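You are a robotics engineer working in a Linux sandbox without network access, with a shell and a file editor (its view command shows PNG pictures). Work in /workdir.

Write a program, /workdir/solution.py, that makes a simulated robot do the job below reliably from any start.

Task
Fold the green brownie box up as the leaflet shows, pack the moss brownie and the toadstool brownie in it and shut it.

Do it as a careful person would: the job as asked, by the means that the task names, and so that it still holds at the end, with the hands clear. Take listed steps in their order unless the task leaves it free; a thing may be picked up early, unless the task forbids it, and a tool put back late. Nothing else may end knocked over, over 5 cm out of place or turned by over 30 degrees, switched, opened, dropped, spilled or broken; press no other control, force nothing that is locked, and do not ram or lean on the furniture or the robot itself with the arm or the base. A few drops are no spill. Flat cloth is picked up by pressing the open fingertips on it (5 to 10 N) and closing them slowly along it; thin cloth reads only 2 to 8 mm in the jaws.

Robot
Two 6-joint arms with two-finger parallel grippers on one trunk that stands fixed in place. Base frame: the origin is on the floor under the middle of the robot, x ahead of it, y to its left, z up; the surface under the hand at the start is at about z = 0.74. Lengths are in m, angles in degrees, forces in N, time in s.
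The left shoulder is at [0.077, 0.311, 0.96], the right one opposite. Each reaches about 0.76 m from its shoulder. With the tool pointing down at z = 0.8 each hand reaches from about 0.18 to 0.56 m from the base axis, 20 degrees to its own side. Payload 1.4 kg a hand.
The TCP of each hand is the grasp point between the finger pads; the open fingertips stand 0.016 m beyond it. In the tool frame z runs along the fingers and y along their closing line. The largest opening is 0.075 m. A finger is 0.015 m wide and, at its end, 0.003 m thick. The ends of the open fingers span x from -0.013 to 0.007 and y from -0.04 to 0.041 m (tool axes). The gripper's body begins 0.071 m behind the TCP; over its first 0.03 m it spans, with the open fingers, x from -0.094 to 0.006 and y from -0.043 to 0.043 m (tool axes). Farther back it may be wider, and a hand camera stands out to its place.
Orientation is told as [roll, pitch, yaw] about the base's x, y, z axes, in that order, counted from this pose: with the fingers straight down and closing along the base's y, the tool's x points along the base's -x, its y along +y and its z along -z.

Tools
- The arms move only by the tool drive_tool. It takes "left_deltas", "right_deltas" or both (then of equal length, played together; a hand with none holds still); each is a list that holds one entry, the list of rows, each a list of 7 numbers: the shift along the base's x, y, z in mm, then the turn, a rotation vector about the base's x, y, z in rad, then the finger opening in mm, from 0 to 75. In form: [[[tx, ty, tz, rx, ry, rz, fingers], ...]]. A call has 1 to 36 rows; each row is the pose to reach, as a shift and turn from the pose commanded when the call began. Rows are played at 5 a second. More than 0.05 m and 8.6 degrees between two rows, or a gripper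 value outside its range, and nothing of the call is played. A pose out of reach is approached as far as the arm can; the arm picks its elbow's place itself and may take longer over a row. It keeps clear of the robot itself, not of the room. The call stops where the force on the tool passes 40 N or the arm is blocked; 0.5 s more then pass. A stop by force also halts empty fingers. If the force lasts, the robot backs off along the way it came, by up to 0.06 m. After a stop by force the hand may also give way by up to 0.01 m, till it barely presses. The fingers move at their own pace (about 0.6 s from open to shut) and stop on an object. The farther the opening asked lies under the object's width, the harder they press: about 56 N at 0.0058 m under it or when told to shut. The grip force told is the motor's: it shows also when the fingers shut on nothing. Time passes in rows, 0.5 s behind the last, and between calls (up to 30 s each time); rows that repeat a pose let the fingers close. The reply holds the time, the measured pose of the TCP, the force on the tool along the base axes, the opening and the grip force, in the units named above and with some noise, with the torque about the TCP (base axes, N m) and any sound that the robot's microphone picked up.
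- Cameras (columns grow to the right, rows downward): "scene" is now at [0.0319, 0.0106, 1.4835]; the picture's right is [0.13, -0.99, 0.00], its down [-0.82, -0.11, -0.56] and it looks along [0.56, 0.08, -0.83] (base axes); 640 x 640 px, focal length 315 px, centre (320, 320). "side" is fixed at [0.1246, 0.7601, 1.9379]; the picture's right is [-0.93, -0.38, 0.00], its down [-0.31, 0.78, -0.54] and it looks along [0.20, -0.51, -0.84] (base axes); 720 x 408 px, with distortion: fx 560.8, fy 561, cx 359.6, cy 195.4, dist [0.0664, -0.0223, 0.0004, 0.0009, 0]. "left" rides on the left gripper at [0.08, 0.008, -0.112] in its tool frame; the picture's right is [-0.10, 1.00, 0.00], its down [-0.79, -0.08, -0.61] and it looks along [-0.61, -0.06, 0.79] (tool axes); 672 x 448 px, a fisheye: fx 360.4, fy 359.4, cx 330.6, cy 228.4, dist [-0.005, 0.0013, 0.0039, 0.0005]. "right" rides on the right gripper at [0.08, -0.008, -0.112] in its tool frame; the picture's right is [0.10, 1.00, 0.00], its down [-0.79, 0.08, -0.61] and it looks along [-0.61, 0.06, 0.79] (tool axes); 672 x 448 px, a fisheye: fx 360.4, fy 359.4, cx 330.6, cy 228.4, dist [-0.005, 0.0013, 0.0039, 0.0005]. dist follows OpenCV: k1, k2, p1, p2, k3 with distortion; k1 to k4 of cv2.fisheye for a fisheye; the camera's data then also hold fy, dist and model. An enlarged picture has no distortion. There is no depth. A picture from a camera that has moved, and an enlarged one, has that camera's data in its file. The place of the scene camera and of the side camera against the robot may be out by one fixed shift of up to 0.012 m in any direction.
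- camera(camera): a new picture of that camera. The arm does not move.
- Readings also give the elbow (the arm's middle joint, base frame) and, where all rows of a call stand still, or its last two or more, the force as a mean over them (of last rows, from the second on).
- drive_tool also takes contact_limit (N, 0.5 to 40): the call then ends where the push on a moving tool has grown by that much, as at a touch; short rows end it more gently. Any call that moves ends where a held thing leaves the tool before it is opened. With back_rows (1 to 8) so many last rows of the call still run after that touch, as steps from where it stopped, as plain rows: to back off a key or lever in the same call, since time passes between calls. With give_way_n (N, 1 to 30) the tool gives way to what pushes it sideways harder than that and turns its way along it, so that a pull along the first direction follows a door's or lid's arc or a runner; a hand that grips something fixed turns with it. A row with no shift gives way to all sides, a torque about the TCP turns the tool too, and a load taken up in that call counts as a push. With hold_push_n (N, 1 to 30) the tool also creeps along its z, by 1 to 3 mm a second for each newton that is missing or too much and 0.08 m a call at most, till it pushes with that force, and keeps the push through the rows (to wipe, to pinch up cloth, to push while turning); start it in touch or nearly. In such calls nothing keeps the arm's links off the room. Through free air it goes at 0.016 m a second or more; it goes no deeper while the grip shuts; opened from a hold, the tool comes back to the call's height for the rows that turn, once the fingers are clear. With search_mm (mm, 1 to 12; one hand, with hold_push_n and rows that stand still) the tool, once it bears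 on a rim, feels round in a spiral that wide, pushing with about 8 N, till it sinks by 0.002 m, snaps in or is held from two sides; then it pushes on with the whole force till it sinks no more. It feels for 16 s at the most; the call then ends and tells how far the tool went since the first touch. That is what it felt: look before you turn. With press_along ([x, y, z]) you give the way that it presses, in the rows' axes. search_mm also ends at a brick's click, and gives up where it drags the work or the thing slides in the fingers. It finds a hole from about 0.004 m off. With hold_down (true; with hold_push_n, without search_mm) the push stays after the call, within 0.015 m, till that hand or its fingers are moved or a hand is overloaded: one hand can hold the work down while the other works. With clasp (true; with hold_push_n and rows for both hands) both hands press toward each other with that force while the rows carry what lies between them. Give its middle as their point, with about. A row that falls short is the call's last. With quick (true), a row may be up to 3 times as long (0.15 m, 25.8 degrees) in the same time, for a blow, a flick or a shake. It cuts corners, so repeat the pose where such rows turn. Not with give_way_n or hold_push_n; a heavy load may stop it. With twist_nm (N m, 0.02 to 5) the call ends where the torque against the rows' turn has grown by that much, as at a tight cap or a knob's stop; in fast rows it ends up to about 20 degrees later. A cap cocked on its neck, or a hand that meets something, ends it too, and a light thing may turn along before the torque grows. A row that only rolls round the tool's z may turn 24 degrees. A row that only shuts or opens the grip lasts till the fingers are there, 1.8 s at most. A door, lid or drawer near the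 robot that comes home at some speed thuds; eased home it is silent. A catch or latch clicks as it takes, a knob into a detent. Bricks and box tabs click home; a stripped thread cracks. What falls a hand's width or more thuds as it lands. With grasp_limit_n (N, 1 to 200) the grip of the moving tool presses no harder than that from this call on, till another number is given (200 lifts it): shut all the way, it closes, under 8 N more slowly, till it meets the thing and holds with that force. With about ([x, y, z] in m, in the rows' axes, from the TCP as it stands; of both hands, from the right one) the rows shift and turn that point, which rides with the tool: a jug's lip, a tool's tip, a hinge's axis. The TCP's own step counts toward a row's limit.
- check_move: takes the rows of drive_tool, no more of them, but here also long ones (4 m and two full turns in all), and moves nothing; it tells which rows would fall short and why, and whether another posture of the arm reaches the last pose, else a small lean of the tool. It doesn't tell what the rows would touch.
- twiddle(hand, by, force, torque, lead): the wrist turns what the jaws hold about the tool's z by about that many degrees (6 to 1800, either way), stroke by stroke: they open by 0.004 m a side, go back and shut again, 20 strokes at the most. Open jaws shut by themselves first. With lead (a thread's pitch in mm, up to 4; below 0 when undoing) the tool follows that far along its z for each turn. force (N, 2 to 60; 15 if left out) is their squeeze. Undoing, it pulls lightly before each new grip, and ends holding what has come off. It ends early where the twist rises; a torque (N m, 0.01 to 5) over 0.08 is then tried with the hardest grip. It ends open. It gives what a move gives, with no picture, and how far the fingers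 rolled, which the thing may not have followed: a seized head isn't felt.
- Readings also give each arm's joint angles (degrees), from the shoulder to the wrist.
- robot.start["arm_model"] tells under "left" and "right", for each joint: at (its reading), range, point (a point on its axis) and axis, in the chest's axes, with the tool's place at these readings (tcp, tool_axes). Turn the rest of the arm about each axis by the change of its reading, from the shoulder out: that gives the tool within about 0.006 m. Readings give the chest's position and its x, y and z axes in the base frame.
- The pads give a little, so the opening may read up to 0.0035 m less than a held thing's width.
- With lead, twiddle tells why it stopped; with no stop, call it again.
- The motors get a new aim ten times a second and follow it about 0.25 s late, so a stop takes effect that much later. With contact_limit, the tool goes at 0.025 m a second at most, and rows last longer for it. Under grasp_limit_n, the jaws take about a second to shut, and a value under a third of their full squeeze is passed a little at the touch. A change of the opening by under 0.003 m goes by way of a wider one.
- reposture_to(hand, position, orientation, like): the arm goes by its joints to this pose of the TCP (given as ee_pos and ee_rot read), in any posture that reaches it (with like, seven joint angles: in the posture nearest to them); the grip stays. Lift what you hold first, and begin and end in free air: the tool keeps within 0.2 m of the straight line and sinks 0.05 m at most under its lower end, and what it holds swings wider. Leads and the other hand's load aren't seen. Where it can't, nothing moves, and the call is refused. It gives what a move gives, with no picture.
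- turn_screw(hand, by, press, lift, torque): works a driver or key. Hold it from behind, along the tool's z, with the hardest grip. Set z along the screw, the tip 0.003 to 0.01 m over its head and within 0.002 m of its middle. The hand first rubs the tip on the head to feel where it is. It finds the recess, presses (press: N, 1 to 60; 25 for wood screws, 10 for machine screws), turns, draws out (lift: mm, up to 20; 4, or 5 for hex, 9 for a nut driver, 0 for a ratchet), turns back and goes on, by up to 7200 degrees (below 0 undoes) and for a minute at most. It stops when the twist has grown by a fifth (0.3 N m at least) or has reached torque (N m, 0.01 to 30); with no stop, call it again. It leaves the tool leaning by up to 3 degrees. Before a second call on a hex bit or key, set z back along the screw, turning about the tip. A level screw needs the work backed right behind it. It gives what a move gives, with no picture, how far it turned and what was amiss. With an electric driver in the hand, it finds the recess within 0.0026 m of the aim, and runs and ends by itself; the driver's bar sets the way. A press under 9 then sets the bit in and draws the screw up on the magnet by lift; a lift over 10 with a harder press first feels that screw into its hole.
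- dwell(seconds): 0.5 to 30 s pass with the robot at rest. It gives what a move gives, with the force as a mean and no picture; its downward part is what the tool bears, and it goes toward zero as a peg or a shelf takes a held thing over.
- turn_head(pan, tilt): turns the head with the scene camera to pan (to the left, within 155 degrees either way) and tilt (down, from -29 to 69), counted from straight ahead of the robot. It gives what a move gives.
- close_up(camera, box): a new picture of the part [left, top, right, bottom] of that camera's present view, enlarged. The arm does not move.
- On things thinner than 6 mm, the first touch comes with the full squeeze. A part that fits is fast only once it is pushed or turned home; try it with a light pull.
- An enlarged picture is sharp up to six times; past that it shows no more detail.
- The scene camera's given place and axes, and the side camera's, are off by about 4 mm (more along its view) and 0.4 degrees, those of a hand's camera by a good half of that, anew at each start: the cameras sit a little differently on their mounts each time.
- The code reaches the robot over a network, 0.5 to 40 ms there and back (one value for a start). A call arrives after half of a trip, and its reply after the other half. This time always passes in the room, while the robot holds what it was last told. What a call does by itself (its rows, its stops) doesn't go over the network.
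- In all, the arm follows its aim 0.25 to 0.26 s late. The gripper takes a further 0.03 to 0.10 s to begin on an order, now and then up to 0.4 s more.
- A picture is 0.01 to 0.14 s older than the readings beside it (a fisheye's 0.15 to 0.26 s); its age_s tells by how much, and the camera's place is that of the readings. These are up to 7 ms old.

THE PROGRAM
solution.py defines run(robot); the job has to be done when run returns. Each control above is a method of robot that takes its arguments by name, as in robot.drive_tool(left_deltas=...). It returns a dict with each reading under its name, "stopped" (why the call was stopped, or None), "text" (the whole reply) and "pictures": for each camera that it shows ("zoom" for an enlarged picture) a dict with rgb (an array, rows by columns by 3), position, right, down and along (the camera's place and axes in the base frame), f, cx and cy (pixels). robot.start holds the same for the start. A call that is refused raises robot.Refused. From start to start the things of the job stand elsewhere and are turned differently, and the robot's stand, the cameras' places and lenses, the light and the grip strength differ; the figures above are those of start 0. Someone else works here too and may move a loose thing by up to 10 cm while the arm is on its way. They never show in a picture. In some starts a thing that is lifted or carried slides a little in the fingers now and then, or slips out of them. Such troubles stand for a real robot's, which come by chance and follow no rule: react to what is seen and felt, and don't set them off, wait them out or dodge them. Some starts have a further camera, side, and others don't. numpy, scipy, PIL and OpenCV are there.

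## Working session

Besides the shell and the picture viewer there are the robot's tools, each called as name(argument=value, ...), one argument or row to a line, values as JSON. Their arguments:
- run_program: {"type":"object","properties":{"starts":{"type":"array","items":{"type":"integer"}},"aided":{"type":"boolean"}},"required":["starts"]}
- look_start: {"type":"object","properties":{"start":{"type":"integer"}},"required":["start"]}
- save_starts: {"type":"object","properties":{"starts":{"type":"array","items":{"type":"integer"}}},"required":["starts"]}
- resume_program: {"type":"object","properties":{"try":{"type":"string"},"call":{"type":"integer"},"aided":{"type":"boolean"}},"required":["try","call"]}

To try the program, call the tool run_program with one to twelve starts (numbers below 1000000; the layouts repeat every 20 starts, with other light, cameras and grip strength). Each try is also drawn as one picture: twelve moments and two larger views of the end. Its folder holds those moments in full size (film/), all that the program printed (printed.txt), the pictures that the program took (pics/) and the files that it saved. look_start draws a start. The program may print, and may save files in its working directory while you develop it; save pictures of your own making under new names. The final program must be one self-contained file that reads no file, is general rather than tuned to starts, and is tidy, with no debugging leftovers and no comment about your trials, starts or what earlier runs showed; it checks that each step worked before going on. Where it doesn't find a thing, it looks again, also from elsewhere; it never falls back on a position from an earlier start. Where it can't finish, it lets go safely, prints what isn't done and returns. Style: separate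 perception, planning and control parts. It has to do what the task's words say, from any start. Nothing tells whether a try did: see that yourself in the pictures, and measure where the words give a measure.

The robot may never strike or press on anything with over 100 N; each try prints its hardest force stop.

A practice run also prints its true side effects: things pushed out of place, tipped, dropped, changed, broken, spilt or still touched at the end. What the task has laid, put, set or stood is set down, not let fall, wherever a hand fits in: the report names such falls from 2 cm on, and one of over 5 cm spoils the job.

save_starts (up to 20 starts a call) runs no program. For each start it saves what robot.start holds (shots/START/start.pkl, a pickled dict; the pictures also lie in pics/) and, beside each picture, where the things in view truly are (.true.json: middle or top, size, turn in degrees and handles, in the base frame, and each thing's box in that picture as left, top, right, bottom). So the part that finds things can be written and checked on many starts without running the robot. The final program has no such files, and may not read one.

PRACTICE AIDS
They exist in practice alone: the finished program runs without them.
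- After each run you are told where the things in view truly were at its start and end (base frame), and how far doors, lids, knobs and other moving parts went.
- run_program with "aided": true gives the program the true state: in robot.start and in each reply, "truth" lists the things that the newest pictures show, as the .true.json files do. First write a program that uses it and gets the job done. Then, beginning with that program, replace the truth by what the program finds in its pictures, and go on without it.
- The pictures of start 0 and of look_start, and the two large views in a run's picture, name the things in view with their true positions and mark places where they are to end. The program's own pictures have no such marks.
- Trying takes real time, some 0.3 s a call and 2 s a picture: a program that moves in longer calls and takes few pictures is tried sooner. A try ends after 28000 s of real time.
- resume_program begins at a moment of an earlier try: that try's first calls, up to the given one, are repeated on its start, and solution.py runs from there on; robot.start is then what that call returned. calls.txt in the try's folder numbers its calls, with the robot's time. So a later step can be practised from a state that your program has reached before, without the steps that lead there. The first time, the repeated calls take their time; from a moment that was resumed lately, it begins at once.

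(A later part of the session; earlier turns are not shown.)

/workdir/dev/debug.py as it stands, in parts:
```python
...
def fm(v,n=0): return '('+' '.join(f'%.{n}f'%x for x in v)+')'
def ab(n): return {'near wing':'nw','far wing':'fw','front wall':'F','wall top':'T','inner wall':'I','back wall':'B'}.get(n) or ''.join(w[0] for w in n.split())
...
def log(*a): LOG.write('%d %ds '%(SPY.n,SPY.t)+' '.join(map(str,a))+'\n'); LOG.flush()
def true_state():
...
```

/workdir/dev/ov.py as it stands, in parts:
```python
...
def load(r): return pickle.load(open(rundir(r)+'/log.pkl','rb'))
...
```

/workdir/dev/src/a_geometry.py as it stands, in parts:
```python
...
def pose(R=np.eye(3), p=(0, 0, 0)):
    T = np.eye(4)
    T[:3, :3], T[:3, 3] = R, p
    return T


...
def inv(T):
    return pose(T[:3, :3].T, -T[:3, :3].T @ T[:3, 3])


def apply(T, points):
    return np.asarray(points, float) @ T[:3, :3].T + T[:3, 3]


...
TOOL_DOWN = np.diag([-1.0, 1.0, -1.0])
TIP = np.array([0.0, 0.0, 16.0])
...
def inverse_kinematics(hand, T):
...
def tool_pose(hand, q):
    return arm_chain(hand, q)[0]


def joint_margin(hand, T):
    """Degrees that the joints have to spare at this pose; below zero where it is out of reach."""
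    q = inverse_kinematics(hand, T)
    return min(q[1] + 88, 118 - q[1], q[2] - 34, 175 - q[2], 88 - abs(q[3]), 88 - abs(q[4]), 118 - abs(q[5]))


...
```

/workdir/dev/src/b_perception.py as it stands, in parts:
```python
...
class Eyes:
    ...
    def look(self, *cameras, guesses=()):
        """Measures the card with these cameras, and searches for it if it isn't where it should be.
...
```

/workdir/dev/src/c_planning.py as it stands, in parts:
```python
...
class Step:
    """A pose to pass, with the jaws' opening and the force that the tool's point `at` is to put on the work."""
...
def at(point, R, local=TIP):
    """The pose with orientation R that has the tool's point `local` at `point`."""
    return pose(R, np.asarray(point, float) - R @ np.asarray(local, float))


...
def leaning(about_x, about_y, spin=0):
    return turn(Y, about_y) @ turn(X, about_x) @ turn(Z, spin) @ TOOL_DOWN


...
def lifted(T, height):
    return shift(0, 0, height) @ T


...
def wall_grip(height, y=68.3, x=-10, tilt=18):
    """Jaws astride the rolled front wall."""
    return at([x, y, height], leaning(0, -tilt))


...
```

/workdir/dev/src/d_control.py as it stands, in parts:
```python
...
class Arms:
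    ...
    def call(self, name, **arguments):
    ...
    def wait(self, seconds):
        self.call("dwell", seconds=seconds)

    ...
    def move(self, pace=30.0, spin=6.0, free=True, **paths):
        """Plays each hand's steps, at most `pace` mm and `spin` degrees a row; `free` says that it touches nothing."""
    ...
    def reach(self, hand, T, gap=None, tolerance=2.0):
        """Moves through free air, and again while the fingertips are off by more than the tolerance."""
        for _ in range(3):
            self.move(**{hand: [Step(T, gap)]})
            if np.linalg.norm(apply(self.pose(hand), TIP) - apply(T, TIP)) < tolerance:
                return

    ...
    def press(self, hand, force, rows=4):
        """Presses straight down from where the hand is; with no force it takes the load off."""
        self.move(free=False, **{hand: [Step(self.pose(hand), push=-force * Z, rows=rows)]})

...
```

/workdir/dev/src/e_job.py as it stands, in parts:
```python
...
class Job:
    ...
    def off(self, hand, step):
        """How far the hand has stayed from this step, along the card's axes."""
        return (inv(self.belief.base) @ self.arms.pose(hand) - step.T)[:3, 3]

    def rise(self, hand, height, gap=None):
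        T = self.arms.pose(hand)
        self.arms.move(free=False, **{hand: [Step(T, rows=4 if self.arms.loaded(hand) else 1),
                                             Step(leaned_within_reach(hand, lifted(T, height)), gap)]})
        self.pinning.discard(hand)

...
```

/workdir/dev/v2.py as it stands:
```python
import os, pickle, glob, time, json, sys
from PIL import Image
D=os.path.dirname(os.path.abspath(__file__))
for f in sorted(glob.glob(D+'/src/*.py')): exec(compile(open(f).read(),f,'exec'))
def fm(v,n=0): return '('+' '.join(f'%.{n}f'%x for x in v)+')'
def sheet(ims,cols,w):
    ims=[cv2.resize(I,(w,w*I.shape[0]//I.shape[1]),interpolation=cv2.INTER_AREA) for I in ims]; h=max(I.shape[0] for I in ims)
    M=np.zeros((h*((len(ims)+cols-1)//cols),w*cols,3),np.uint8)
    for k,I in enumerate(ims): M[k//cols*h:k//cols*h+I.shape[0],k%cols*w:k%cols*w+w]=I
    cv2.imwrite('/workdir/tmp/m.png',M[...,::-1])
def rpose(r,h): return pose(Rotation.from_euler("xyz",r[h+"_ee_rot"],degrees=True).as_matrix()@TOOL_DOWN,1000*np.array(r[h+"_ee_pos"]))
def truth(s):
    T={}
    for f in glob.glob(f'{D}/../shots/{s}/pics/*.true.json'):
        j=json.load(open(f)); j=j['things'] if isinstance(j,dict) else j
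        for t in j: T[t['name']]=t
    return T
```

```bash
cd /workdir; cat dev/mk.py; cat dev/debug.py; grep -E '==|=>|!!|heard|stopped| NO |OTHER' runs/060_start153/log.txt | cut -c1-260 | sed -n 1,70p
```

```text
# mk.py [final] [until=a,b] [maxt=N] [from=RUN:CALL]
import sys,glob,os,pickle,base64
D=os.path.dirname(os.path.abspath(__file__)); o=dict((a.split('=')+[''])[:2] for a in sys.argv[1:])
s=''.join(open(f).read() for f in sorted(glob.glob(D+'/src/*.py')))
if 'final' not in o:
    st=b''
    if 'from' in o:
        r,c=o['from'].split(':'); S=pickle.load(open(sorted(glob.glob(f'{D}/../runs/{r}*'))[0]+'/log.pkl','rb'))['states'][int(c)]; print(S['name']); st=base64.b64encode(pickle.dumps(S))
    s+=open(D+'/debug.py').read()+'UNTIL=%r; MAXT=%s; CAP=%s; STATE=%r\n'%([u for u in o.get('until','').split(',') if u],o.get('maxt',3),o.get('cap',1000),st)
    if 'extra' in o: s+=open(D+'/'+o['extra']).read()
compile(s,'s','exec'); open(D+'/../solution.py','w').write(s)


# ---- development only ----
import pickle, base64, traceback, sys, time, copy
def fm(v,n=0): return '('+' '.join(f'%.{n}f'%x for x in v)+')'
def ab(n): return {'near wing':'nw','far wing':'fw','front wall':'F','wall top':'T','inner wall':'I','back wall':'B'}.get(n) or ''.join(w[0] for w in n.split())
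class Spy:
    def __init__(s,robot,n): s.r=robot; s.start=robot.start; s.n=n; s.Refused=robot.Refused; s.truth=[]; s.tn=-1; s.calls=[]; s.t=0
    def __getattr__(s,name):
        def f(**k):
            r=getattr(s.r,name)(**k); s.n+=1; s.t=r.get('clock',s.t)
            if 'heard' in r: log('  heard',r['heard'])
            if r.get('stopped'): log('  stopped',r['stopped'][:150])
            t=r.get('truth')
            if t and r.get('pictures'): s.truth=t['things'] if isinstance(t,dict) else t; s.tn=s.n
            s.calls.append((s.n,name,k,{a:b for a,b in r.items() if a not in('pictures','truth','text')},where()))
            return r
        return f
def where():
    f=sys._getframe(); o=[]
    while f:
        if isinstance(f.f_locals.get('self'),Job) and f.f_code.co_name not in('run','attempt','move','<lambda>'): o.append('%s:%d'%(f.f_code.co_name,f.f_lineno))
        f=f.f_back
    return '>'.join(o[::-1])
def log(*a): LOG.write('%d %ds '%(SPY.n,SPY.t)+' '.join(map(str,a))+'\n'); LOG.flush()
def true_state():
    B,ang,oth=None,{},{}
    for t in SPY.truth:
        if t['name']=='green brownie box':
            R=turn(Z,t['yaw']-180)@turn(X,-t['tilt']); B=pose(R,np.array(t['centre'])*1000-R[:,2]*1.5)
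        elif t['name'].startswith('green') and 'now' in t:
            n=t['name'][18:].replace('left','far').replace('right','near').replace('lid w','w').replace('lid f','f')
            if n in CREASES: ang[n]=t['now']
        elif t['name'].endswith(' brownie'): oth[t['name']]=t
    return B,ang,oth
_absorb=Belief.absorb
TRIALS=[]
def absorb(s,view,loaded):
    before=copy.deepcopy((s.x,s.P,s.base)); a0=s.angles; b0=s.base; t=time.process_time(); fit=_absorb(s,view,loaded); t=time.process_time()-t
    B,ang,_=view.truth; a=s.angles; sd=np.sqrt(np.diag(s.P)); sa=dict(zip(CREASES,sd[s.PARTS['creases']]))
    e='' if B is None else 'err%s%+.1f t%.0f/%.0f'%(fm((s.base-B)[:3,3]),(bearing(s.base[:3,0])-bearing(B[:3,0])+180)%360-180,np.degrees(np.arccos(min(1,s.base[2,2]))),np.degrees(np.arccos(B[2,2])))
    ch=' '.join('%s=%.0f~%.0f%s'%(ab(n),a[n],sa[n],'/%.0f'%ang[n] if n in ang else '') for n in CREASES if (abs(a[n]-a0[n])>1.5 or abs(a[n]-ang.get(n,a[n]))>2.5 or sa[n]>3.5) and not (n in('wall top','inner wall') and a['wall top']+a['inner wall']>174))
    line=(' #%d'%view.n,view.camera[0].upper(),'ok' if fit.convincing() else 'NO','%d*%.2f'%(len(fit.found),fit.found.mean() if len(fit.found) else 0),'%s%.0f'%(fm(s.base[:2,3]),bearing(s.base[:3,0])),'mv%.0f'%apart(b0,s.base)[0],e,ch)
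    TRIALS.append((s,fit,line,dict(n=view.n,camera=view.camera,args=view.args,pic={k:v for k,v in view.picture.items() if k!='rgb'},before=before,after=copy.deepcopy((s.x,s.P,s.base)),loaded=loaded,truth=view.truth,ok=fit.convincing(),where=where(),cpu=t)))
    return fit
Belief.absorb=absorb
_likeliest=Eyes._likeliest
def likeliest(s,rivals,views):
    TRIALS.clear(); w,fits=_likeliest(s,rivals,views); sc={}
    for b,fit,line,rec in TRIALS:
        sc[id(b)]=sc.get(id(b),0)+fit.merit
        if b is w: log(*line); VIEWS.append(rec)
    if len(sc)>1: log('  rivals',' '.join(('[%.0f]' if k==id(w) else '%.0f')%v for k,v in sc.items()),'' if next(iter(sc))==id(w) else 'OTHER')
    return w,fits
Eyes._likeliest=likeliest
_view=Eyes._view
def view_(s,camera,picture,tint=None):
    v=_view(s,camera,picture,tint); v.n=SPY.n; v.truth=true_state(); v.args=({h:s.arms.read(h) for h in HANDS},{h:s.arms.gap(h) for h in HANDS},tint)
    ALL[v.n]=dict(camera=camera,args=v.args,pic={k:x for k,x in picture.items() if k!='rgb'},truth=v.truth,things=SPY.truth,x=s.belief.x.copy(),base=s.belief.base); return v
Eyes._view=view_
_look=Eyes.look
def look(s,*c,**k):
    log('look',where(),' '.join('%s g%.0f F%s'%(h[0],s.arms.gap(h),fm(s.arms.force(h))) for h in HANDS if s.arms.loaded(h) or s.arms.opening[h]==0)); return _look(s,*c,**k)
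Eyes.look=look
_sf=Belief.sight_fingertips
def sf(s,view,gap):
    o=_sf(s,view,gap); log('  mount',view.camera,o,fm(s.x[s.PARTS[view.camera][6:]],1)); return o
Belief.sight_fingertips=sf
_mb=Eyes.measure_brownie
def mb(s,view,name,*a,**k):
    T=_mb(s,view,name,*a,**k); t=view.truth[2].get(name)
    log(' #%d'%view.n,name,None if T is None else fm(T[:3,3])+'%.0f'%(bearing(T[:3,0])%180),'true',t and fm(np.array(t['centre'])*1000-[0,0,10])+'%.0f t%d'%(t['yaw']%180,t['tilt'])); return T
Eyes.measure_brownie=mb
_jaws=Arms.jaws
def jaws(s,hand,gap,limit=None,rows=3):
    g0=s.gap(hand); g=_jaws(s,hand,gap,limit,rows); log('  jaws',hand,'%.1f->%.1f (%.0f,%s)'%(g0,g,gap,limit)); return g
Arms.jaws=jaws
def dump(): pickle.dump(dict(views=VIEWS,states=STATES,calls=SPY.calls,all=ALL),open('log.pkl','wb'))
class Halt(BaseException): pass
_attempt=Job.attempt
def attempt(s,name,step,creases):
    if any(u in name for u in UNTIL) or SPY.t-T0>CAP: raise Halt
    v=s.eyes.overview
    STATES[SPY.n]=copy.deepcopy(dict(n=SPY.n,name=name,belief=s.belief.__dict__,arms={k:x for k,x in s.arms.__dict__.items() if k not in('robot','belief','reading')},job={k:x for k,x in s.__dict__.items() if k not in('belief','arms','eyes')},eyes={k:x for k,x in s.eyes.__dict__.items() if k not in('belief','arms','overview')},overview=v and (v.frame,v.tint,{k:x for k,x in v.picture.items() if k!='rgb'})))
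    log('==',name); _attempt(s,name,step,creases); dump()
    log('=> ',' '.join('%s=%.0f'%(ab(n),a) for n,a in s.belief.angles.items() if abs(a)>2))
Job.attempt=attempt
_recover=Job.recover
def recover(s,*a):
    global TROUBLES
    log('!!',''.join(traceback.format_exception_only(*sys.exc_info()[:2])).strip()[:200],[f.name+':%d'%f.lineno for f in traceback.extract_tb(sys.exc_info()[2])][1:4]); TROUBLES+=1
    if TROUBLES>MAXT: raise Halt
    return _recover(s,*a)
Job.recover=recover
def run(robot):
    global LOG,SPY,VIEWS,STATES,ALL,TROUBLES,T0
    T0=robot.start.get("clock",0)
    st=pickle.loads(base64.b64decode(STATE)) if STATE else None
    LOG=open('log.txt','w'); SPY=Spy(robot,st['n'] if st else 0); VIEWS=[]; STATES={}; ALL={}; TROUBLES=0
    job=Job(SPY)
    if st:
        job.belief.__dict__.update(st['belief']); job.arms.__dict__.update(st['arms']); job.__dict__.update(st['job']); job.eyes.__dict__.update(st['eyes'])
        if st['overview']:
            v=job.eyes.overview=View.__new__(View); v.frame,v.tint,v.picture=st['overview']; v.green=np.zeros((640,640)); v.camera='scene'; v.tool=None
    try: job.run()
    except Halt: print('halted')
    except Exception: log(traceback.format_exc()); print(traceback.format_exc()[-600:])
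    log('end', 'left',fm(job.belief.joint_errors('left'),1),'right',fm(job.belief.joint_errors('right'),1)); dump()
0 0s == find the card
8 6s =>  
8 6s == loosen the near side
39 49s =>  ns=9
39 49s == loosen the far side
54 72s  #54 R NO 187*0.60 (374 -217)-3 mv0 err(-9 -0 0)+0.1 t0/0 
55 72s  #54 R NO 187*0.61 (374 -217)-3 mv0 err(-9 -0 0)+0.1 t0/0 
72 95s =>  ns=9 fs=6
72 95s == loosen the far side
91 120s =>  ns=9 fs=13
91 120s == fold the far side up
112 162s   rivals -7 [-5] -78 -210 OTHER
117 170s =>  ns=10 fs=95 ffe=-42 fbe=-44
117 170s == fold the near side up
145 218s =>  ns=96 nfe=-45 nbe=-43 fs=96 ffe=-44 fbe=-44
145 218s == fold the near front ear in
166 265s =>  ns=91 nfe=89 nbe=-43 fs=96 ffe=-44 fbe=-44
166 265s == fold the far front ear in
178 295s =>  ns=91 nfe=90 nbe=-44 fs=91 ffe=90 fbe=-44
178 295s == fold the far back ear in
190 325s =>  ns=91 nfe=90 nbe=-44 fs=90 ffe=90 fbe=90
190 325s == fold the near back ear in
202 355s =>  ns=92 nfe=90 nbe=91 fs=91 ffe=90 fbe=90
202 355s == roll the front wall over
223 394s   stopped stopped in row 5 (left hand): the held thing left the tool; the commanded pose is now the measured one
231 403s =>  F=90 T=87 I=65 ns=90 nfe=90 nbe=91 fs=90 ffe=90 fbe=90
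231 403s == click its tabs home
244 421s   heard click, click
250 427s =>  F=90 T=81 I=98 ns=90 nfe=90 nbe=91 fs=91 ffe=90 fbe=90
250 427s == fold the far wing up
276 485s =>  F=90 T=80 I=98 B=42 ns=90 nfe=90 nbe=90 fs=91 fw=93 ffe=90 fbe=90
276 485s == fold the near wing up
296 526s =>  F=90 T=81 I=98 B=40 f=-3 ns=90 nw=94 nfe=90 nbe=90 fs=91 fw=93 ffe=90 fbe=90
296 526s == fold the flap up
316 558s =>  F=90 T=80 I=98 B=39 f=55 ns=90 nw=94 nfe=90 nbe=90 fs=91 fw=93 ffe=90 fbe=90
316 558s == pack the moss brownie
347 601s =>  F=90 T=81 I=98 B=38 f=54 ns=90 nw=94 nfe=90 nbe=90 fs=91 fw=93 ffe=90 fbe=90
347 601s == pack the toadstool brownie
378 641s =>  F=90 T=81 I=98 B=38 f=54 ns=90 nw=94 nfe=90 nbe=90 fs=91 fw=93 ffe=90 fbe=90
378 641s == tuck the lid in
405 682s =>  F=90 T=87 I=100 B=89 l=82 f=94 ns=90 nw=94 nfe=90 nbe=90 fs=91 fw=93 ffe=90 fbe=90
405 682s == press the lid shut
413 715s =>  F=90 T=87 I=100 B=89 l=92 f=88 ns=90 nw=94 nfe=90 nbe=90 fs=91 fw=93 ffe=90 fbe=90
```

```bash
cd /workdir; cat > dev/x30.py <<'EOF'

def _exp(self):
    def tell(tag):
        self.arms.call("camera", camera="left")
        B,ang,_=true_state()
        log('TRUE',tag,{ab(k):v for k,v in ang.items() if k in self.FRONT}, fm(self.off("left",Step(wall_grip(66,67))),1), fm(self.arms.force("left")))
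    tell('start')
    for force, secs in ((10,8),(20,8)):
        self.move(left=[Step(wall_grip(82,67),0,rows=4)])
        self.eyes.look("left")
        self.arms.reach("left", self.belief.base @ wall_grip(74,67), 0)
        self.move(free=False, left=[Step(wall_grip(62,67),0,rows=3)])
        tell('touch')
        self.arms.press("left", force, 6)
        tell('press%d'%force)
        self.arms.wait(secs)
        tell('held')
        self.rise("left", 20)
        tell('off')
        self.arms.wait(5)
        tell('later')
    raise Halt
Job.fold_wing=lambda s,n: _exp(s)
EOF
python3 dev/mk.py from=060_start153:250 extra=x30.py
```

```text
fold the far wing up
```

resume_program(
  try="060_start153",
  call=250,
  aided=true,
)

```text
start 153: the program ran to its end; ended at 478 s after 36 calls; force stops 0; side effects: none; picture: runs/061_start153/film.png
truly, at the start (base frame, m): green brownie box middle [0.447, -0.144, 0.741], turned 179.0 degrees; moss brownie middle [0.452, 0.139, 0.758], turned -88.0 degrees; green brownie box inside top [0.447, -0.145, 0.743], turned 179.0 degrees; toadstool brownie middle [0.572, 0.142, 0.758], turned -88.0 degrees; green brownie box right side middle [0.344, -0.141, 0.741], turned to -0.0 degrees (shut 90.0, open 0.0); green brownie box right back ear middle [0.342, -0.239, 0.741], turned to 0.0 degrees (shut 90.0, open 0.0); green brownie box back wall middle [0.445, -0.247, 0.741], turned to -0.0 degrees (shut 90.0, open 0.0); green brownie box right front ear middle [0.347, -0.043, 0.741], turned to -0.0 degrees (shut 90.0, open 0.0); marble brownie board middle [0.512, 0.14, 0.744], turned -88.0 degrees; cottage fence middle [0.458, 0.325, 0.771], turned -90.0 degrees; green brownie box inner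 wall middle [0.452, 0.029, 0.741], turned to -0.0 degrees (shut 90.0, open 0.0); green brownie box front wall middle [0.45, -0.04, 0.741], turned to -0.0 degrees (shut 90.0, open 0.0); forked fir half middle [0.508, 0.308, 0.788], turned -90.0 degrees; green brownie box right lid wing middle [0.352, -0.346, 0.741], turned to 0.0 degrees (shut 90.0, open 0.0); wafer ridge roll middle [0.348, 0.37, 0.76], turned 0.0 degrees; green brownie box lid middle [0.442, -0.345, 0.741], turned to -0.0 degrees (shut 90.0, open 0.0)
truly, at the end (base frame, m): green brownie box middle [0.392, -0.058, 0.742], turned 173.0 degrees; moss brownie middle [0.452, 0.139, 0.758], turned -88.0 degrees; green brownie box inside top [0.391, -0.06, 0.743], turned 173.0 degrees; toadstool brownie middle [0.572, 0.142, 0.758], turned -88.0 degrees; green brownie box right front ear middle [0.359, 0.015, 0.773], turned to 89.6 degrees (shut 90.0, open 0.0); green brownie box inner wall middle [0.4, 0.006, 0.774], turned to 98.0 degrees (shut 90.0, open 0.0); green brownie box front wall middle [0.401, 0.013, 0.773], turned to 89.6 degrees (shut 90.0, open 0.0); green brownie box right side middle [0.321, -0.049, 0.773], turned to 90.0 degrees (shut 90.0, open 0.0); green brownie box wall top middle [0.4, 0.01, 0.805], turned to 81.3 degrees (shut 90.0, open 0.0); green brownie box left front ear middle [0.442, 0.004, 0.773], turned to 89.6 degrees (shut 90.0, open 0.0); green brownie box right back ear middle [0.341, -0.121, 0.773], turned to 89.0 degrees (shut 90.0, open 0.0); green brownie box left side middle [0.462, -0.067, 0.773], turned to 90.4 degrees (shut 90.0, open 0.0); green brownie box left back ear middle [0.424, -0.132, 0.773], turned to 88.2 degrees (shut 90.0, open 0.0); green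 brownie box back wall middle [0.378, -0.161, 0.742], turned to -0.1 degrees (shut 90.0, open 0.0); marble brownie board middle [0.512, 0.14, 0.744], turned -88.0 degrees; green brownie box lid flap middle [0.354, -0.35, 0.742], turned to 0.1 degrees (shut 90.0, open 0.0)
truly, parts that move: green brownie box right side turns from 90 (shut) to 0 (open) degrees: -0 at the start, -0 to 160.9 on the way, 90 at the end; green brownie box right back ear turns from 90 (shut) to 0 (open) degrees: 0 at the start, -77.3 to 152.8 on the way, 89 at the end; green brownie box back wall turns from 90 (shut) to 0 (open) degrees: -0 at the start, -1.9 to 9 on the way, -0.1 at the end; green brownie box right front ear turns from 90 (shut) to 0 (open) degrees: -0 at the start, -77.3 to 151.1 on the way, 89.6 at the end; green brownie box inner wall turns from 90 (shut) to 0 (open) degrees: -0 at the start, -0 to 108.6 on the way, 98 at the end; green brownie box front wall turns from 90 (shut) to 0 (open) degrees: -0 at the start, -8.9 to 90.2 on the way, 89.6 at the end; green brownie box right lid wing turns from 90 (shut) to 0 (open) degrees: 0 at the start, 0 to 0.3 on the way, 0.3 at the end; green brownie box lid turns from 90 (shut) to 0 (open) degrees: -0 at the start, -0.2 to 0.6 on the way, -0 at the end
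halted
```

```bash
cd /workdir; cat runs/061_start153/log.txt | cut -c1-220
```

```text
250 0s == fold the far wing up
251 0s TRUE start {'T': 81.2, 'I': 98.0, 'F': 89.6} (0.5 7.5 10.8) (-2 2 -4)
252 428s look _exp:1944 l g13 F(-6 9 -0)
254 429s  #254 L ok 296*0.96 (395 -122)-5 mv0 err(-3 -2 -0)-0.2 t0/0 
259 434s TRUE touch {'T': 81.2, 'I': 98.0, 'F': 89.6} (-0.3 -4.7 -0.2) (0 2 2)
261 436s TRUE press10 {'T': 81.3, 'I': 98.0, 'F': 89.6} (-13.9 4.5 -28.8) (1 -1 4)
263 444s TRUE held {'T': 81.3, 'I': 98.0, 'F': 89.6} (-14.8 5.0 -30.0) (0 0 3)
265 446s TRUE off {'T': 81.3, 'I': 98.0, 'F': 89.6} (-16.3 3.0 -12.4) (2 -2 -3)
267 452s TRUE later {'T': 81.3, 'I': 98.0, 'F': 89.6} (-16.1 3.0 -11.7) (3 -4 -3)
268 453s look _exp:1944 l g0 F(-1 1 -4)
270 454s  #270 L NO 295*0.32 (395 -122)-5 mv0 err(-1 -25 -0)-0.2 t0/0 
271 454s  #271 S NO 310*0.23 (395 -122)-5 mv0 err(-1 -25 -0)-0.2 t0/0 
271 454s  #270 L NO 295*0.32 (395 -122)-5 mv0 err(-1 -25 -0)-0.2 t0/0 
273 454s  #273 S ok 292*0.97 (391 -99)-6 mv3 err(-5 -2 -0)-0.7 t0/0 
273 454s  #270 L ok 267*0.97 (392 -99)-6 mv1 err(-4 -2 -0)-0.8 t0/0 
278 460s TRUE touch {'T': 81.3, 'I': 98.0, 'F': 89.6} (2.6 -4.3 -0.1) (0 0 3)
280 462s TRUE press20 {'I': 98.0, 'F': 89.6, 'T': 81.3} (-32.1 20.7 -63.0) (2 -2 4)
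282 471s TRUE held {'I': 98.0, 'F': 89.6, 'T': 81.3} (-32.2 20.8 -63.1) (2 -2 5)
284 472s TRUE off {'I': 98.0, 'F': 89.6, 'T': 81.3} (-33.7 19.8 -47.1) (1 -1 -4)
286 478s TRUE later {'I': 98.0, 'F': 89.6, 'T': 81.3} (-33.2 19.2 -46.2) (2 -1 -4)
286 478s end left (0.3 -0.2 1.1 -0.3 -1.5 -1.8) right (0.4 -0.5 1.0 -0.4 -0.7 0.1)
```

```bash
cd /workdir; cat > dev/x30.py <<'EOF'

def _exp(self):
    def top(z): return at([-10, 68, z], leaning(0, -18, -90))
    def tell(tag):
        self.arms.call("camera", camera="left")
        B,ang,_=true_state()
        log('TRUE',tag,{ab(k):v for k,v in ang.items() if k in self.FRONT}, fm(self.off("left",Step(top(66))),1), fm(self.arms.force("left")))
    tell('start')
    log('margin', joint_margin("left", self.belief.base@top(66)), joint_margin("left", self.belief.base@top(90)))
    for force, secs in ((10,8),(20,8)):
        self.move(left=[Step(lifted(wall_grip(78),10),rows=2),Step(top(88),0,rows=4)])
        self.eyes.look("left")
        self.arms.reach("left", self.belief.base @ top(75), 0)
        self.move(free=False, left=[Step(top(62),0,rows=3)])
        tell('touch')
        self.arms.press("left", force, 6)
        tell('press%d'%force)
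        self.arms.wait(secs)
        tell('held')
        self.rise("left", 20)
        tell('off')
        self.arms.wait(5)
        tell('later')
    raise Halt
Job.fold_wing=lambda s,n: _exp(s)
EOF
python3 dev/mk.py from=060_start153:250 extra=x30.py
```

```text
fold the far wing up
```

resume_program(
  try="060_start153",
  call=250,
  aided=true,
)

```text
start 153: the program ran to its end; ended at 485 s after 33 calls; force stops 0; side effects: none; picture: runs/062_start153/film.png
truly, at the start (base frame, m): green brownie box middle [0.447, -0.144, 0.741], turned 179.0 degrees; moss brownie middle [0.452, 0.139, 0.758], turned -88.0 degrees; green brownie box inside top [0.447, -0.145, 0.743], turned 179.0 degrees; toadstool brownie middle [0.572, 0.142, 0.758], turned -88.0 degrees; green brownie box right side middle [0.344, -0.141, 0.741], turned to -0.0 degrees (shut 90.0, open 0.0); green brownie box right back ear middle [0.342, -0.239, 0.741], turned to 0.0 degrees (shut 90.0, open 0.0); green brownie box back wall middle [0.445, -0.247, 0.741], turned to -0.0 degrees (shut 90.0, open 0.0); green brownie box right front ear middle [0.347, -0.043, 0.741], turned to -0.0 degrees (shut 90.0, open 0.0); marble brownie board middle [0.512, 0.14, 0.744], turned -88.0 degrees; cottage fence middle [0.458, 0.325, 0.771], turned -90.0 degrees; green brownie box inner wall middle [0.452, 0.029, 0.741], turned to -0.0 degrees (shut 90.0, open 0.0); green brownie box front wall middle [0.45, -0.04, 0.741], turned to -0.0 degrees (shut 90.0, open 0.0); forked fir half middle [0.508, 0.308, 0.788], turned -90.0 degrees; green brownie box right lid wing middle [0.352, -0.346, 0.741], turned to 0.0 degrees (shut 90.0, open 0.0); wafer ridge roll middle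 [0.348, 0.37, 0.76], turned 0.0 degrees; green brownie box lid middle [0.442, -0.345, 0.741], turned to -0.0 degrees (shut 90.0, open 0.0)
truly, at the end (base frame, m): green brownie box middle [0.398, -0.12, 0.742], turned 175.0 degrees; moss brownie middle [0.452, 0.139, 0.758], turned -88.0 degrees; green brownie box inside top [0.398, -0.122, 0.743], turned 175.0 degrees; toadstool brownie middle [0.572, 0.142, 0.758], turned -88.0 degrees; green brownie box wall top middle [0.404, -0.052, 0.804], turned to 91.9 degrees (shut 90.0, open 0.0); green brownie box inner wall middle [0.404, -0.056, 0.773], turned to 87.4 degrees (shut 90.0, open 0.0); green brownie box front wall middle [0.404, -0.049, 0.773], turned to 89.6 degrees (shut 90.0, open 0.0); green brownie box right front ear middle [0.362, -0.049, 0.773], turned to 89.6 degrees (shut 90.0, open 0.0); green brownie box right side middle [0.327, -0.114, 0.773], turned to 90.0 degrees (shut 90.0, open 0.0); green brownie box left side middle [0.469, -0.126, 0.773], turned to 90.4 degrees (shut 90.0, open 0.0); green brownie box right back ear middle [0.35, -0.185, 0.773], turned to 89.5 degrees (shut 90.0, open 0.0); green brownie box left back ear middle [0.434, -0.192, 0.773], turned to 88.7 degrees (shut 90.0, open 0.0); green brownie box back wall middle [0.389, -0.223, 0.742], turned to -0.1 degrees (shut 90.0, open 0.0); green brownie box lid flap middle [0.373, -0.414, 0.742], turned to 0.1 degrees (shut 90.0, open 0.0); green brownie box right lid wing middle [0.291, -0.317, 0.742], turned to 0.3 degrees (shut 90.0, open 0.0); marble brownie board middle [0.512, 0.14, 0.744], turned -88.0 degrees
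truly, parts that move: green brownie box right side turns from 90 (shut) to 0 (open) degrees: -0 at the start, -0 to 90 on the way, 90 at the end; green brownie box right back ear turns from 90 (shut) to 0 (open) degrees: 0 at the start, 0 to 89.5 on the way, 89.5 at the end; green brownie box back wall turns from 90 (shut) to 0 (open) degrees: -0 at the start, -0.1 to -0 on the way, -0.1 at the end; green brownie box right front ear turns from 90 (shut) to 0 (open) degrees: -0 at the start, -0 to 89.6 on the way, 89.6 at the end; green brownie box inner wall turns from 90 (shut) to 0 (open) degrees: -0 at the start, -0 to 98 on the way, 87.4 at the end; green brownie box front wall turns from 90 (shut) to 0 (open) degrees: -0 at the start, -0 to 90 on the way, 89.6 at the end; green brownie box right lid wing turns from 90 (shut) to 0 (open) degrees: 0 at the start, 0 to 0.3 on the way, 0.3 at the end; green brownie box lid turns from 90 (shut) to 0 (open) degrees: -0 at the start, -0 to -0 on the way, -0 at the end
halted
```

```bash
cd /workdir; cat runs/062_start153/log.txt | cut -c1-220
```

```text
250 0s == fold the far wing up
251 0s TRUE start {'T': 81.2, 'I': 98.0, 'F': 89.6} (0.5 6.5 10.8) (-2 2 -4)
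251 0s margin 38.18266983926631 35.623725265727415
252 431s look _exp:1946 l g0 F(6 -10 1)
254 432s  #254 L ok 148*0.95 (395 -122)-5 mv0 err(-3 -2 -0)-0.3 t0/0 
259 436s TRUE touch {'T': 81.2, 'I': 98.0, 'F': 89.6} (2.8 -6.1 8.5) (3 -5 2)
261 438s TRUE press10 {'T': 81.5, 'I': 97.8, 'F': 89.6} (-5.4 -5.2 -0.8) (-3 5 5)
263 447s TRUE held {'T': 81.5, 'I': 97.8, 'F': 89.6} (-5.2 -5.3 -0.9) (-3 5 6)
265 448s TRUE off {'T': 81.5, 'I': 97.8, 'F': 89.6} (-5.8 -6.1 16.7) (-1 2 -3)
267 454s TRUE later {'T': 81.5, 'I': 97.8, 'F': 89.6} (-6.1 -5.8 17.9) (-1 1 -4)
268 461s look _exp:1946 l g0 F(7 -8 1)
270 462s  #270 L ok 161*0.95 (395 -122)-5 mv0 err(-3 -2 -0)-0.3 t0/0 
275 466s TRUE touch {'T': 81.5, 'I': 97.8, 'F': 89.6} (-0.2 -3.7 -0.3) (-1 1 2)
277 468s TRUE press20 {'T': 91.7, 'I': 87.7, 'F': 89.6} (-2.9 -4.6 -5.5) (-3 4 22)
279 477s TRUE held {'T': 91.9, 'I': 87.4, 'F': 90.0} (-2.8 -4.9 -5.6) (-2 3 21)
281 479s TRUE off {'T': 91.9, 'I': 87.4, 'F': 89.6} (-3.5 -4.7 12.5) (-0 2 -3)
283 484s TRUE later {'T': 91.9, 'I': 87.4, 'F': 89.6} (-3.4 -5.0 13.1) (0 0 -3)
283 484s end left (0.3 -0.1 1.1 -0.3 -1.5 -1.8) right (0.4 -0.5 1.0 -0.4 -0.7 0.1)
```

```bash
cd /workdir; cat dev/t22.py; python3 dev/t22.py 062_start153 251 283 left 2>&1 | cut -c1-230
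```

```text
# t22.py RUN a b: per call the joint lags by the program's own aim is not known here; prints joints, cuts
from ov import *
r=sys.argv[1]; L=load(r); a,b=int(sys.argv[2]),int(sys.argv[3]); h=sys.argv[4]
for n,name,k,rep,wh in L['calls']:
    if a<=n<=b and name=='drive_tool':
        print(n,wh[-40:],fm(rep[h+'_joint angles'],1),[ (x,rep[x][:150]) for x in rep if 'reach' in x],(rep.get('stopped') or '')[:50])
252 _exp:1945 (55.7 50.2 0.0 65.5 52.9 104.0 -39.0) [] 
255 _exp:1947 (55.6 50.2 0.0 67.6 50.3 104.3 -39.4) [] 
256 _exp:1947 (55.6 50.2 0.0 67.6 50.2 104.3 -39.4) [] 
257 _exp:1947 (55.6 50.2 0.0 67.6 50.2 104.3 -39.4) [] 
258 _exp:1948 (55.5 50.2 0.0 68.2 48.5 104.3 -39.5) [] 
260 _exp:1950 (55.6 51.2 0.0 68.2 49.6 102.4 -39.4) [] 
264 _exp:1954>rise:1302 (55.6 51.9 0.0 62.6 56.2 102.1 -39.5) [] 
268 _exp:1945 (55.7 50.0 0.0 65.3 53.1 104.3 -38.8) [] 
271 _exp:1947 (55.5 50.0 0.0 67.6 50.5 104.4 -39.6) [] 
272 _exp:1947 (55.5 50.0 0.0 67.6 50.4 104.4 -39.6) [] 
273 _exp:1947 (55.6 50.0 0.0 67.6 50.4 104.4 -39.5) [] 
274 _exp:1948 (55.6 51.3 0.0 68.2 49.0 104.4 -39.5) [] 
276 _exp:1950 (55.7 52.4 0.0 67.3 49.8 103.7 -39.5) [] 
280 _exp:1954>rise:1302 (55.8 52.7 0.0 62.4 55.9 103.7 -39.6) [] 
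```

```bash
cd /workdir/dev; cat > t23.py <<'EOF'
from ov import *
r=sys.argv[1]; L=load(r); S=L['states']; n0=int(sys.argv[2]); b=int(sys.argv[3]); h=sys.argv[4]
st=S[n0]; aim=st['arms']['aim'][h]; print('band',st['arms']['band'][h],'adrift',st['arms']['adrift'])
for n,name,k,rep,wh in L['calls']:
    if n0<n<=b and name in('drive_tool','reposture_to'):
        R=Rotation.from_euler("xyz", rep[h + "_ee_rot"], degrees=True).as_matrix() @ TOOL_DOWN
        T=pose(R,1000*np.array(rep[h+'_ee_pos']))
        if name=='reposture_to':
            if k['hand']==h: aim=T
            print(n,'anchor',k['hand']); continue
        if h+'_deltas' not in k: continue
        d=np.array(k[h+'_deltas'][0][-1]); aim=pose(Rotation.from_rotvec(d[3:6]).as_matrix()@aim[:3,:3],aim[:3,3]+d[:3])
        print(n,wh[-30:],'q',fm(inverse_kinematics(h,T),1),'lag',fm(inverse_kinematics(h,aim)-inverse_kinematics(h,T),1),fm(rep[h+'_contact_force']),(rep.get('stopped') or '')[:40])
EOF
python3 t23.py 062_start153 250 283 left; python3 t23.py 060_start153 231 260 left
```

```text
band {1: array([0.16208799, 1.1036617 , 0.48636022, 0.75083031, 0.95517637,
       0.73263993]), -1: array([-0.32553499, -1.26217595, -1.13033131, -1.08705037, -0.87532085,
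       -0.59719774])} adrift {'left'}
252 _exp:1945 q (-55.7 50.3 65.3 53.0 14.1 -39.0) lag (-0.2 -3.2 4.0 -3.7 2.0 -1.2) (6 -10 1) 
255 _exp:1947 q (-55.6 50.2 67.6 50.2 14.3 -39.4) lag (0.2 -2.2 3.0 -3.1 1.8 -0.8) (5 -7 -0) 
256 _exp:1947 q (-55.6 50.2 67.5 50.3 14.3 -39.4) lag (0.2 -2.2 3.1 -3.2 1.8 -0.8) (4 -7 -0) 
257 _exp:1947 q (-55.6 50.2 67.5 50.2 14.3 -39.4) lag (0.1 -2.2 3.1 -3.2 1.8 -0.8) (4 -8 1) 
258 _exp:1948 q (-55.5 50.2 68.2 48.5 14.3 -39.5) lag (0.1 -1.2 3.6 -3.7 1.8 -0.7) (3 -5 2) 
260 _exp:1950 q (-55.6 51.1 68.2 49.6 12.5 -39.4) lag (0.2 1.7 2.7 -1.7 -1.2 0.2) (-3 5 5) 
264 _exp:1954>rise:1302 q (-55.6 51.9 62.6 56.1 12.0 -39.5) lag (-0.0 -3.2 1.9 -2.0 0.4 0.1) (-1 2 -3) 
268 _exp:1945 q (-55.8 50.0 65.2 53.1 14.4 -38.9) lag (-0.1 -2.9 3.9 -3.7 1.7 -1.3) (7 -8 1) 
271 _exp:1947 q (-55.5 50.1 67.5 50.6 14.4 -39.5) lag (0.1 -2.1 3.1 -3.4 1.7 -0.6) (3 -5 0) 
272 _exp:1947 q (-55.5 50.0 67.5 50.5 14.4 -39.5) lag (0.1 -2.0 3.1 -3.3 1.8 -0.6) (2 -5 -0) 
273 _exp:1947 q (-55.6 50.0 67.6 50.4 14.3 -39.6) lag (0.1 -2.0 3.0 -3.3 1.8 -0.6) (3 -5 -1) 
274 _exp:1948 q (-55.6 51.4 68.2 49.0 14.5 -39.5) lag (0.1 -0.0 3.7 -4.0 1.7 -0.6) (-1 1 2) 
276 _exp:1950 q (-55.7 52.3 67.4 49.7 13.8 -39.5) lag (0.2 6.6 5.4 -1.3 -6.4 1.1) (-3 4 22) 
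280 _exp:1954>rise:1302 q (-55.8 52.8 62.3 56.0 13.7 -39.5) lag (0.0 -3.1 1.8 -2.1 0.1 0.0) (-0 2 -3) 
band {1: array([0.16208799, 1.1036617 , 0.48636022, 0.75083031, 0.95517637,
       0.73263993]), -1: array([-0.32553499, -1.26217595, -1.13033131, -1.08705037, -0.87532085,
       -0.59719774])} adrift {'right', 'left'}
232 anchor right
237 click_wall:1544 q (-47.2 51.5 76.8 35.7 11.5 42.6) lag (-0.5 2.5 -0.0 -0.0 0.7 1.0) (0 0 6) 
238 click_wall:1546 q (-47.2 51.5 77.8 34.9 12.0 42.7) lag (-0.3 2.2 -0.3 2.3 2.1 0.7) (3 -2 4) 
239 click_wall:1547>grasp:1316 q (-47.2 51.5 78.0 34.7 12.0 42.9) lag (-0.4 2.2 -0.5 2.5 2.0 0.5) (1 1 3) 
240 click_wall:1548 q (-47.2 51.5 77.8 34.9 12.0 42.4) lag (-0.4 1.9 -2.0 2.6 2.0 -0.4) (-4 6 1) 
241 click_wall:1549 q (-47.2 51.7 78.1 34.6 11.8 42.3) lag (-0.3 5.6 1.2 1.9 0.6 -0.3) (1 -1 16) 
242 click_wall:1552 q (-47.2 51.6 78.1 34.5 11.9 42.3) lag (-0.3 5.6 1.1 2.0 0.6 -0.3) (2 -3 16) 
243 click_wall:1552 q (-47.2 51.7 78.1 34.3 11.8 42.2) lag (-0.3 5.5 1.1 2.2 0.7 -0.1) (1 -0 14) 
244 click_wall:1552 q (-47.2 52.3 78.6 33.2 11.6 42.2) lag (-0.3 4.9 0.6 3.3 0.8 -0.1) (-0 1 11) 
245 click_wall:1553 q (-47.1 52.1 79.2 32.2 11.5 42.1) lag (-0.1 0.3 -0.6 1.0 0.2 0.1) (2 -4 0) 
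246 click_wall:1561 q (-47.1 52.1 79.3 32.0 10.7 42.2) lag (-0.1 0.3 -0.7 1.0 0.9 0.0) (4 -3 -0) 
247 click_wall:1562 q (-47.2 45.5 73.6 45.6 12.1 42.2) lag (-0.4 -0.2 -3.2 3.2 2.2 1.2) (-1 1 -4) 
251 >hold_tray:1597>take_tray:1570 q (-48.2 51.0 77.4 37.0 12.2 42.7) lag (-0.3 1.7 -1.1 0.7 2.2 1.1) (1 -0 1) 
252 1597>take_tray:1571>grasp:1316 q (-48.3 51.0 77.4 36.5 12.4 42.9) lag (-0.3 1.6 -1.2 1.2 2.0 1.0) (1 -0 2) 
256 fold_wing:1647>move_tray:1604 q (-26.6 63.5 69.7 29.3 -46.3 8.4) lag (0.5 1.8 -0.0 1.4 3.0 -2.0) (-10 2 6) 
```

```bash
cd /workdir/dev; cat > t24.py <<'EOF'
from ov import *
import glob
for d in sorted(glob.glob('../runs/'+sys.argv[1]+'_*')):
    r=os.path.basename(d); L=load(r); S=L['states']
    ad={s['name'][:14]:''.join(sorted(h[0] for h in s['arms']['adrift'])) for s in S.values() if s['arms']['adrift']}
    out=[]
    for n,name,k,rep,wh in L['calls']:
        if name=='drive_tool' and 'grasp' in wh and ('click_wall' in wh or 'take_tray' in wh) or 'click_wall:1548' in wh:
            v=[v for v in L['views'] if v['n']<n][-1]; x,P,base=v['after']
            R=Rotation.from_euler("xyz", rep["left_ee_rot"], degrees=True).as_matrix() @ TOOL_DOWN
            T=tool_pose('left',inverse_kinematics('left',pose(R,1000*np.array(rep['left_ee_pos'])))+x[:6])
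            out.append(wh.split('>')[0][:5]+fm(apply(inv(base)@T,TIP)))
    print(r,ad,' '.join(out))
EOF
python3 t24.py 060
```

```text
060_start141 {'click its tabs': 'lr', 'fold the far w': 'l', 'fold the near ': 'l', 'fold the flap ': 'l', 'pack the moss ': 'l'} click(-4 61 17) click(-5 59 17) fold_(-13 68 17)
060_start142 {} click(-4 65 16) click(-4 65 16) fold_(-7 64 22)
060_start146 {'click its tabs': 'lr', 'fold the far w': 'l', 'fold the near ': 'l', 'fold the flap ': 'l', 'pack the moss ': 'l'} click(-4 56 16) click(-5 58 17) fold_(-11 69 18)
060_start147 {'click its tabs': 'lr', 'fold the far w': 'l', 'fold the near ': 'l', 'fold the flap ': 'l', 'pack the moss ': 'l'} click(-5 63 16) click(-4 63 16) fold_(-8 69 20)
060_start148 {'click its tabs': 'lr', 'fold the far w': 'l', 'fold the near ': 'l', 'fold the flap ': 'l', 'pack the moss ': 'l'} click(-10 64 12) click(-11 65 13) fold_(-9 65 18)
060_start149 {'click its tabs': 'lr', 'fold the far w': 'l', 'fold the near ': 'l', 'fold the flap ': 'l', 'pack the moss ': 'l'} click(-7 64 13) click(-7 65 13) fold_(-15 68 18)
060_start151 {} click(0 62 15) click(-2 60 15) fold_(-9 67 18)
060_start153 {'click its tabs': 'lr', 'fold the far w': 'l', 'fold the near ': 'l', 'fold the flap ': 'l', 'pack the moss ': 'l'} click(-8 62 16) click(-8 62 16) fold_(-11 65 20)
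060_start154 {'loosen the far': 'r', 'click its tabs': 'lr', 'fold the far w': 'l', 'fold the near ': 'l', 'fold the flap ': 'l', 'pack the moss ': 'l'} click(-8 65 13) click(-10 67 14) fold_(-12 70 21)
060_start158 {} click(-3 62 15) click(-3 62 15) fold_(-10 68 20)
060_start160 {} click(-0 63 16) click(-3 61 16) fold_(-8 67 21)
060_start165 {'click its tabs': 'lr', 'fold the far w': 'l', 'fold the near ': 'l', 'fold the flap ': 'l', 'pack the moss ': 'l'} click(-8 63 14) click(-8 63 14) fold_(-12 66 21)
```

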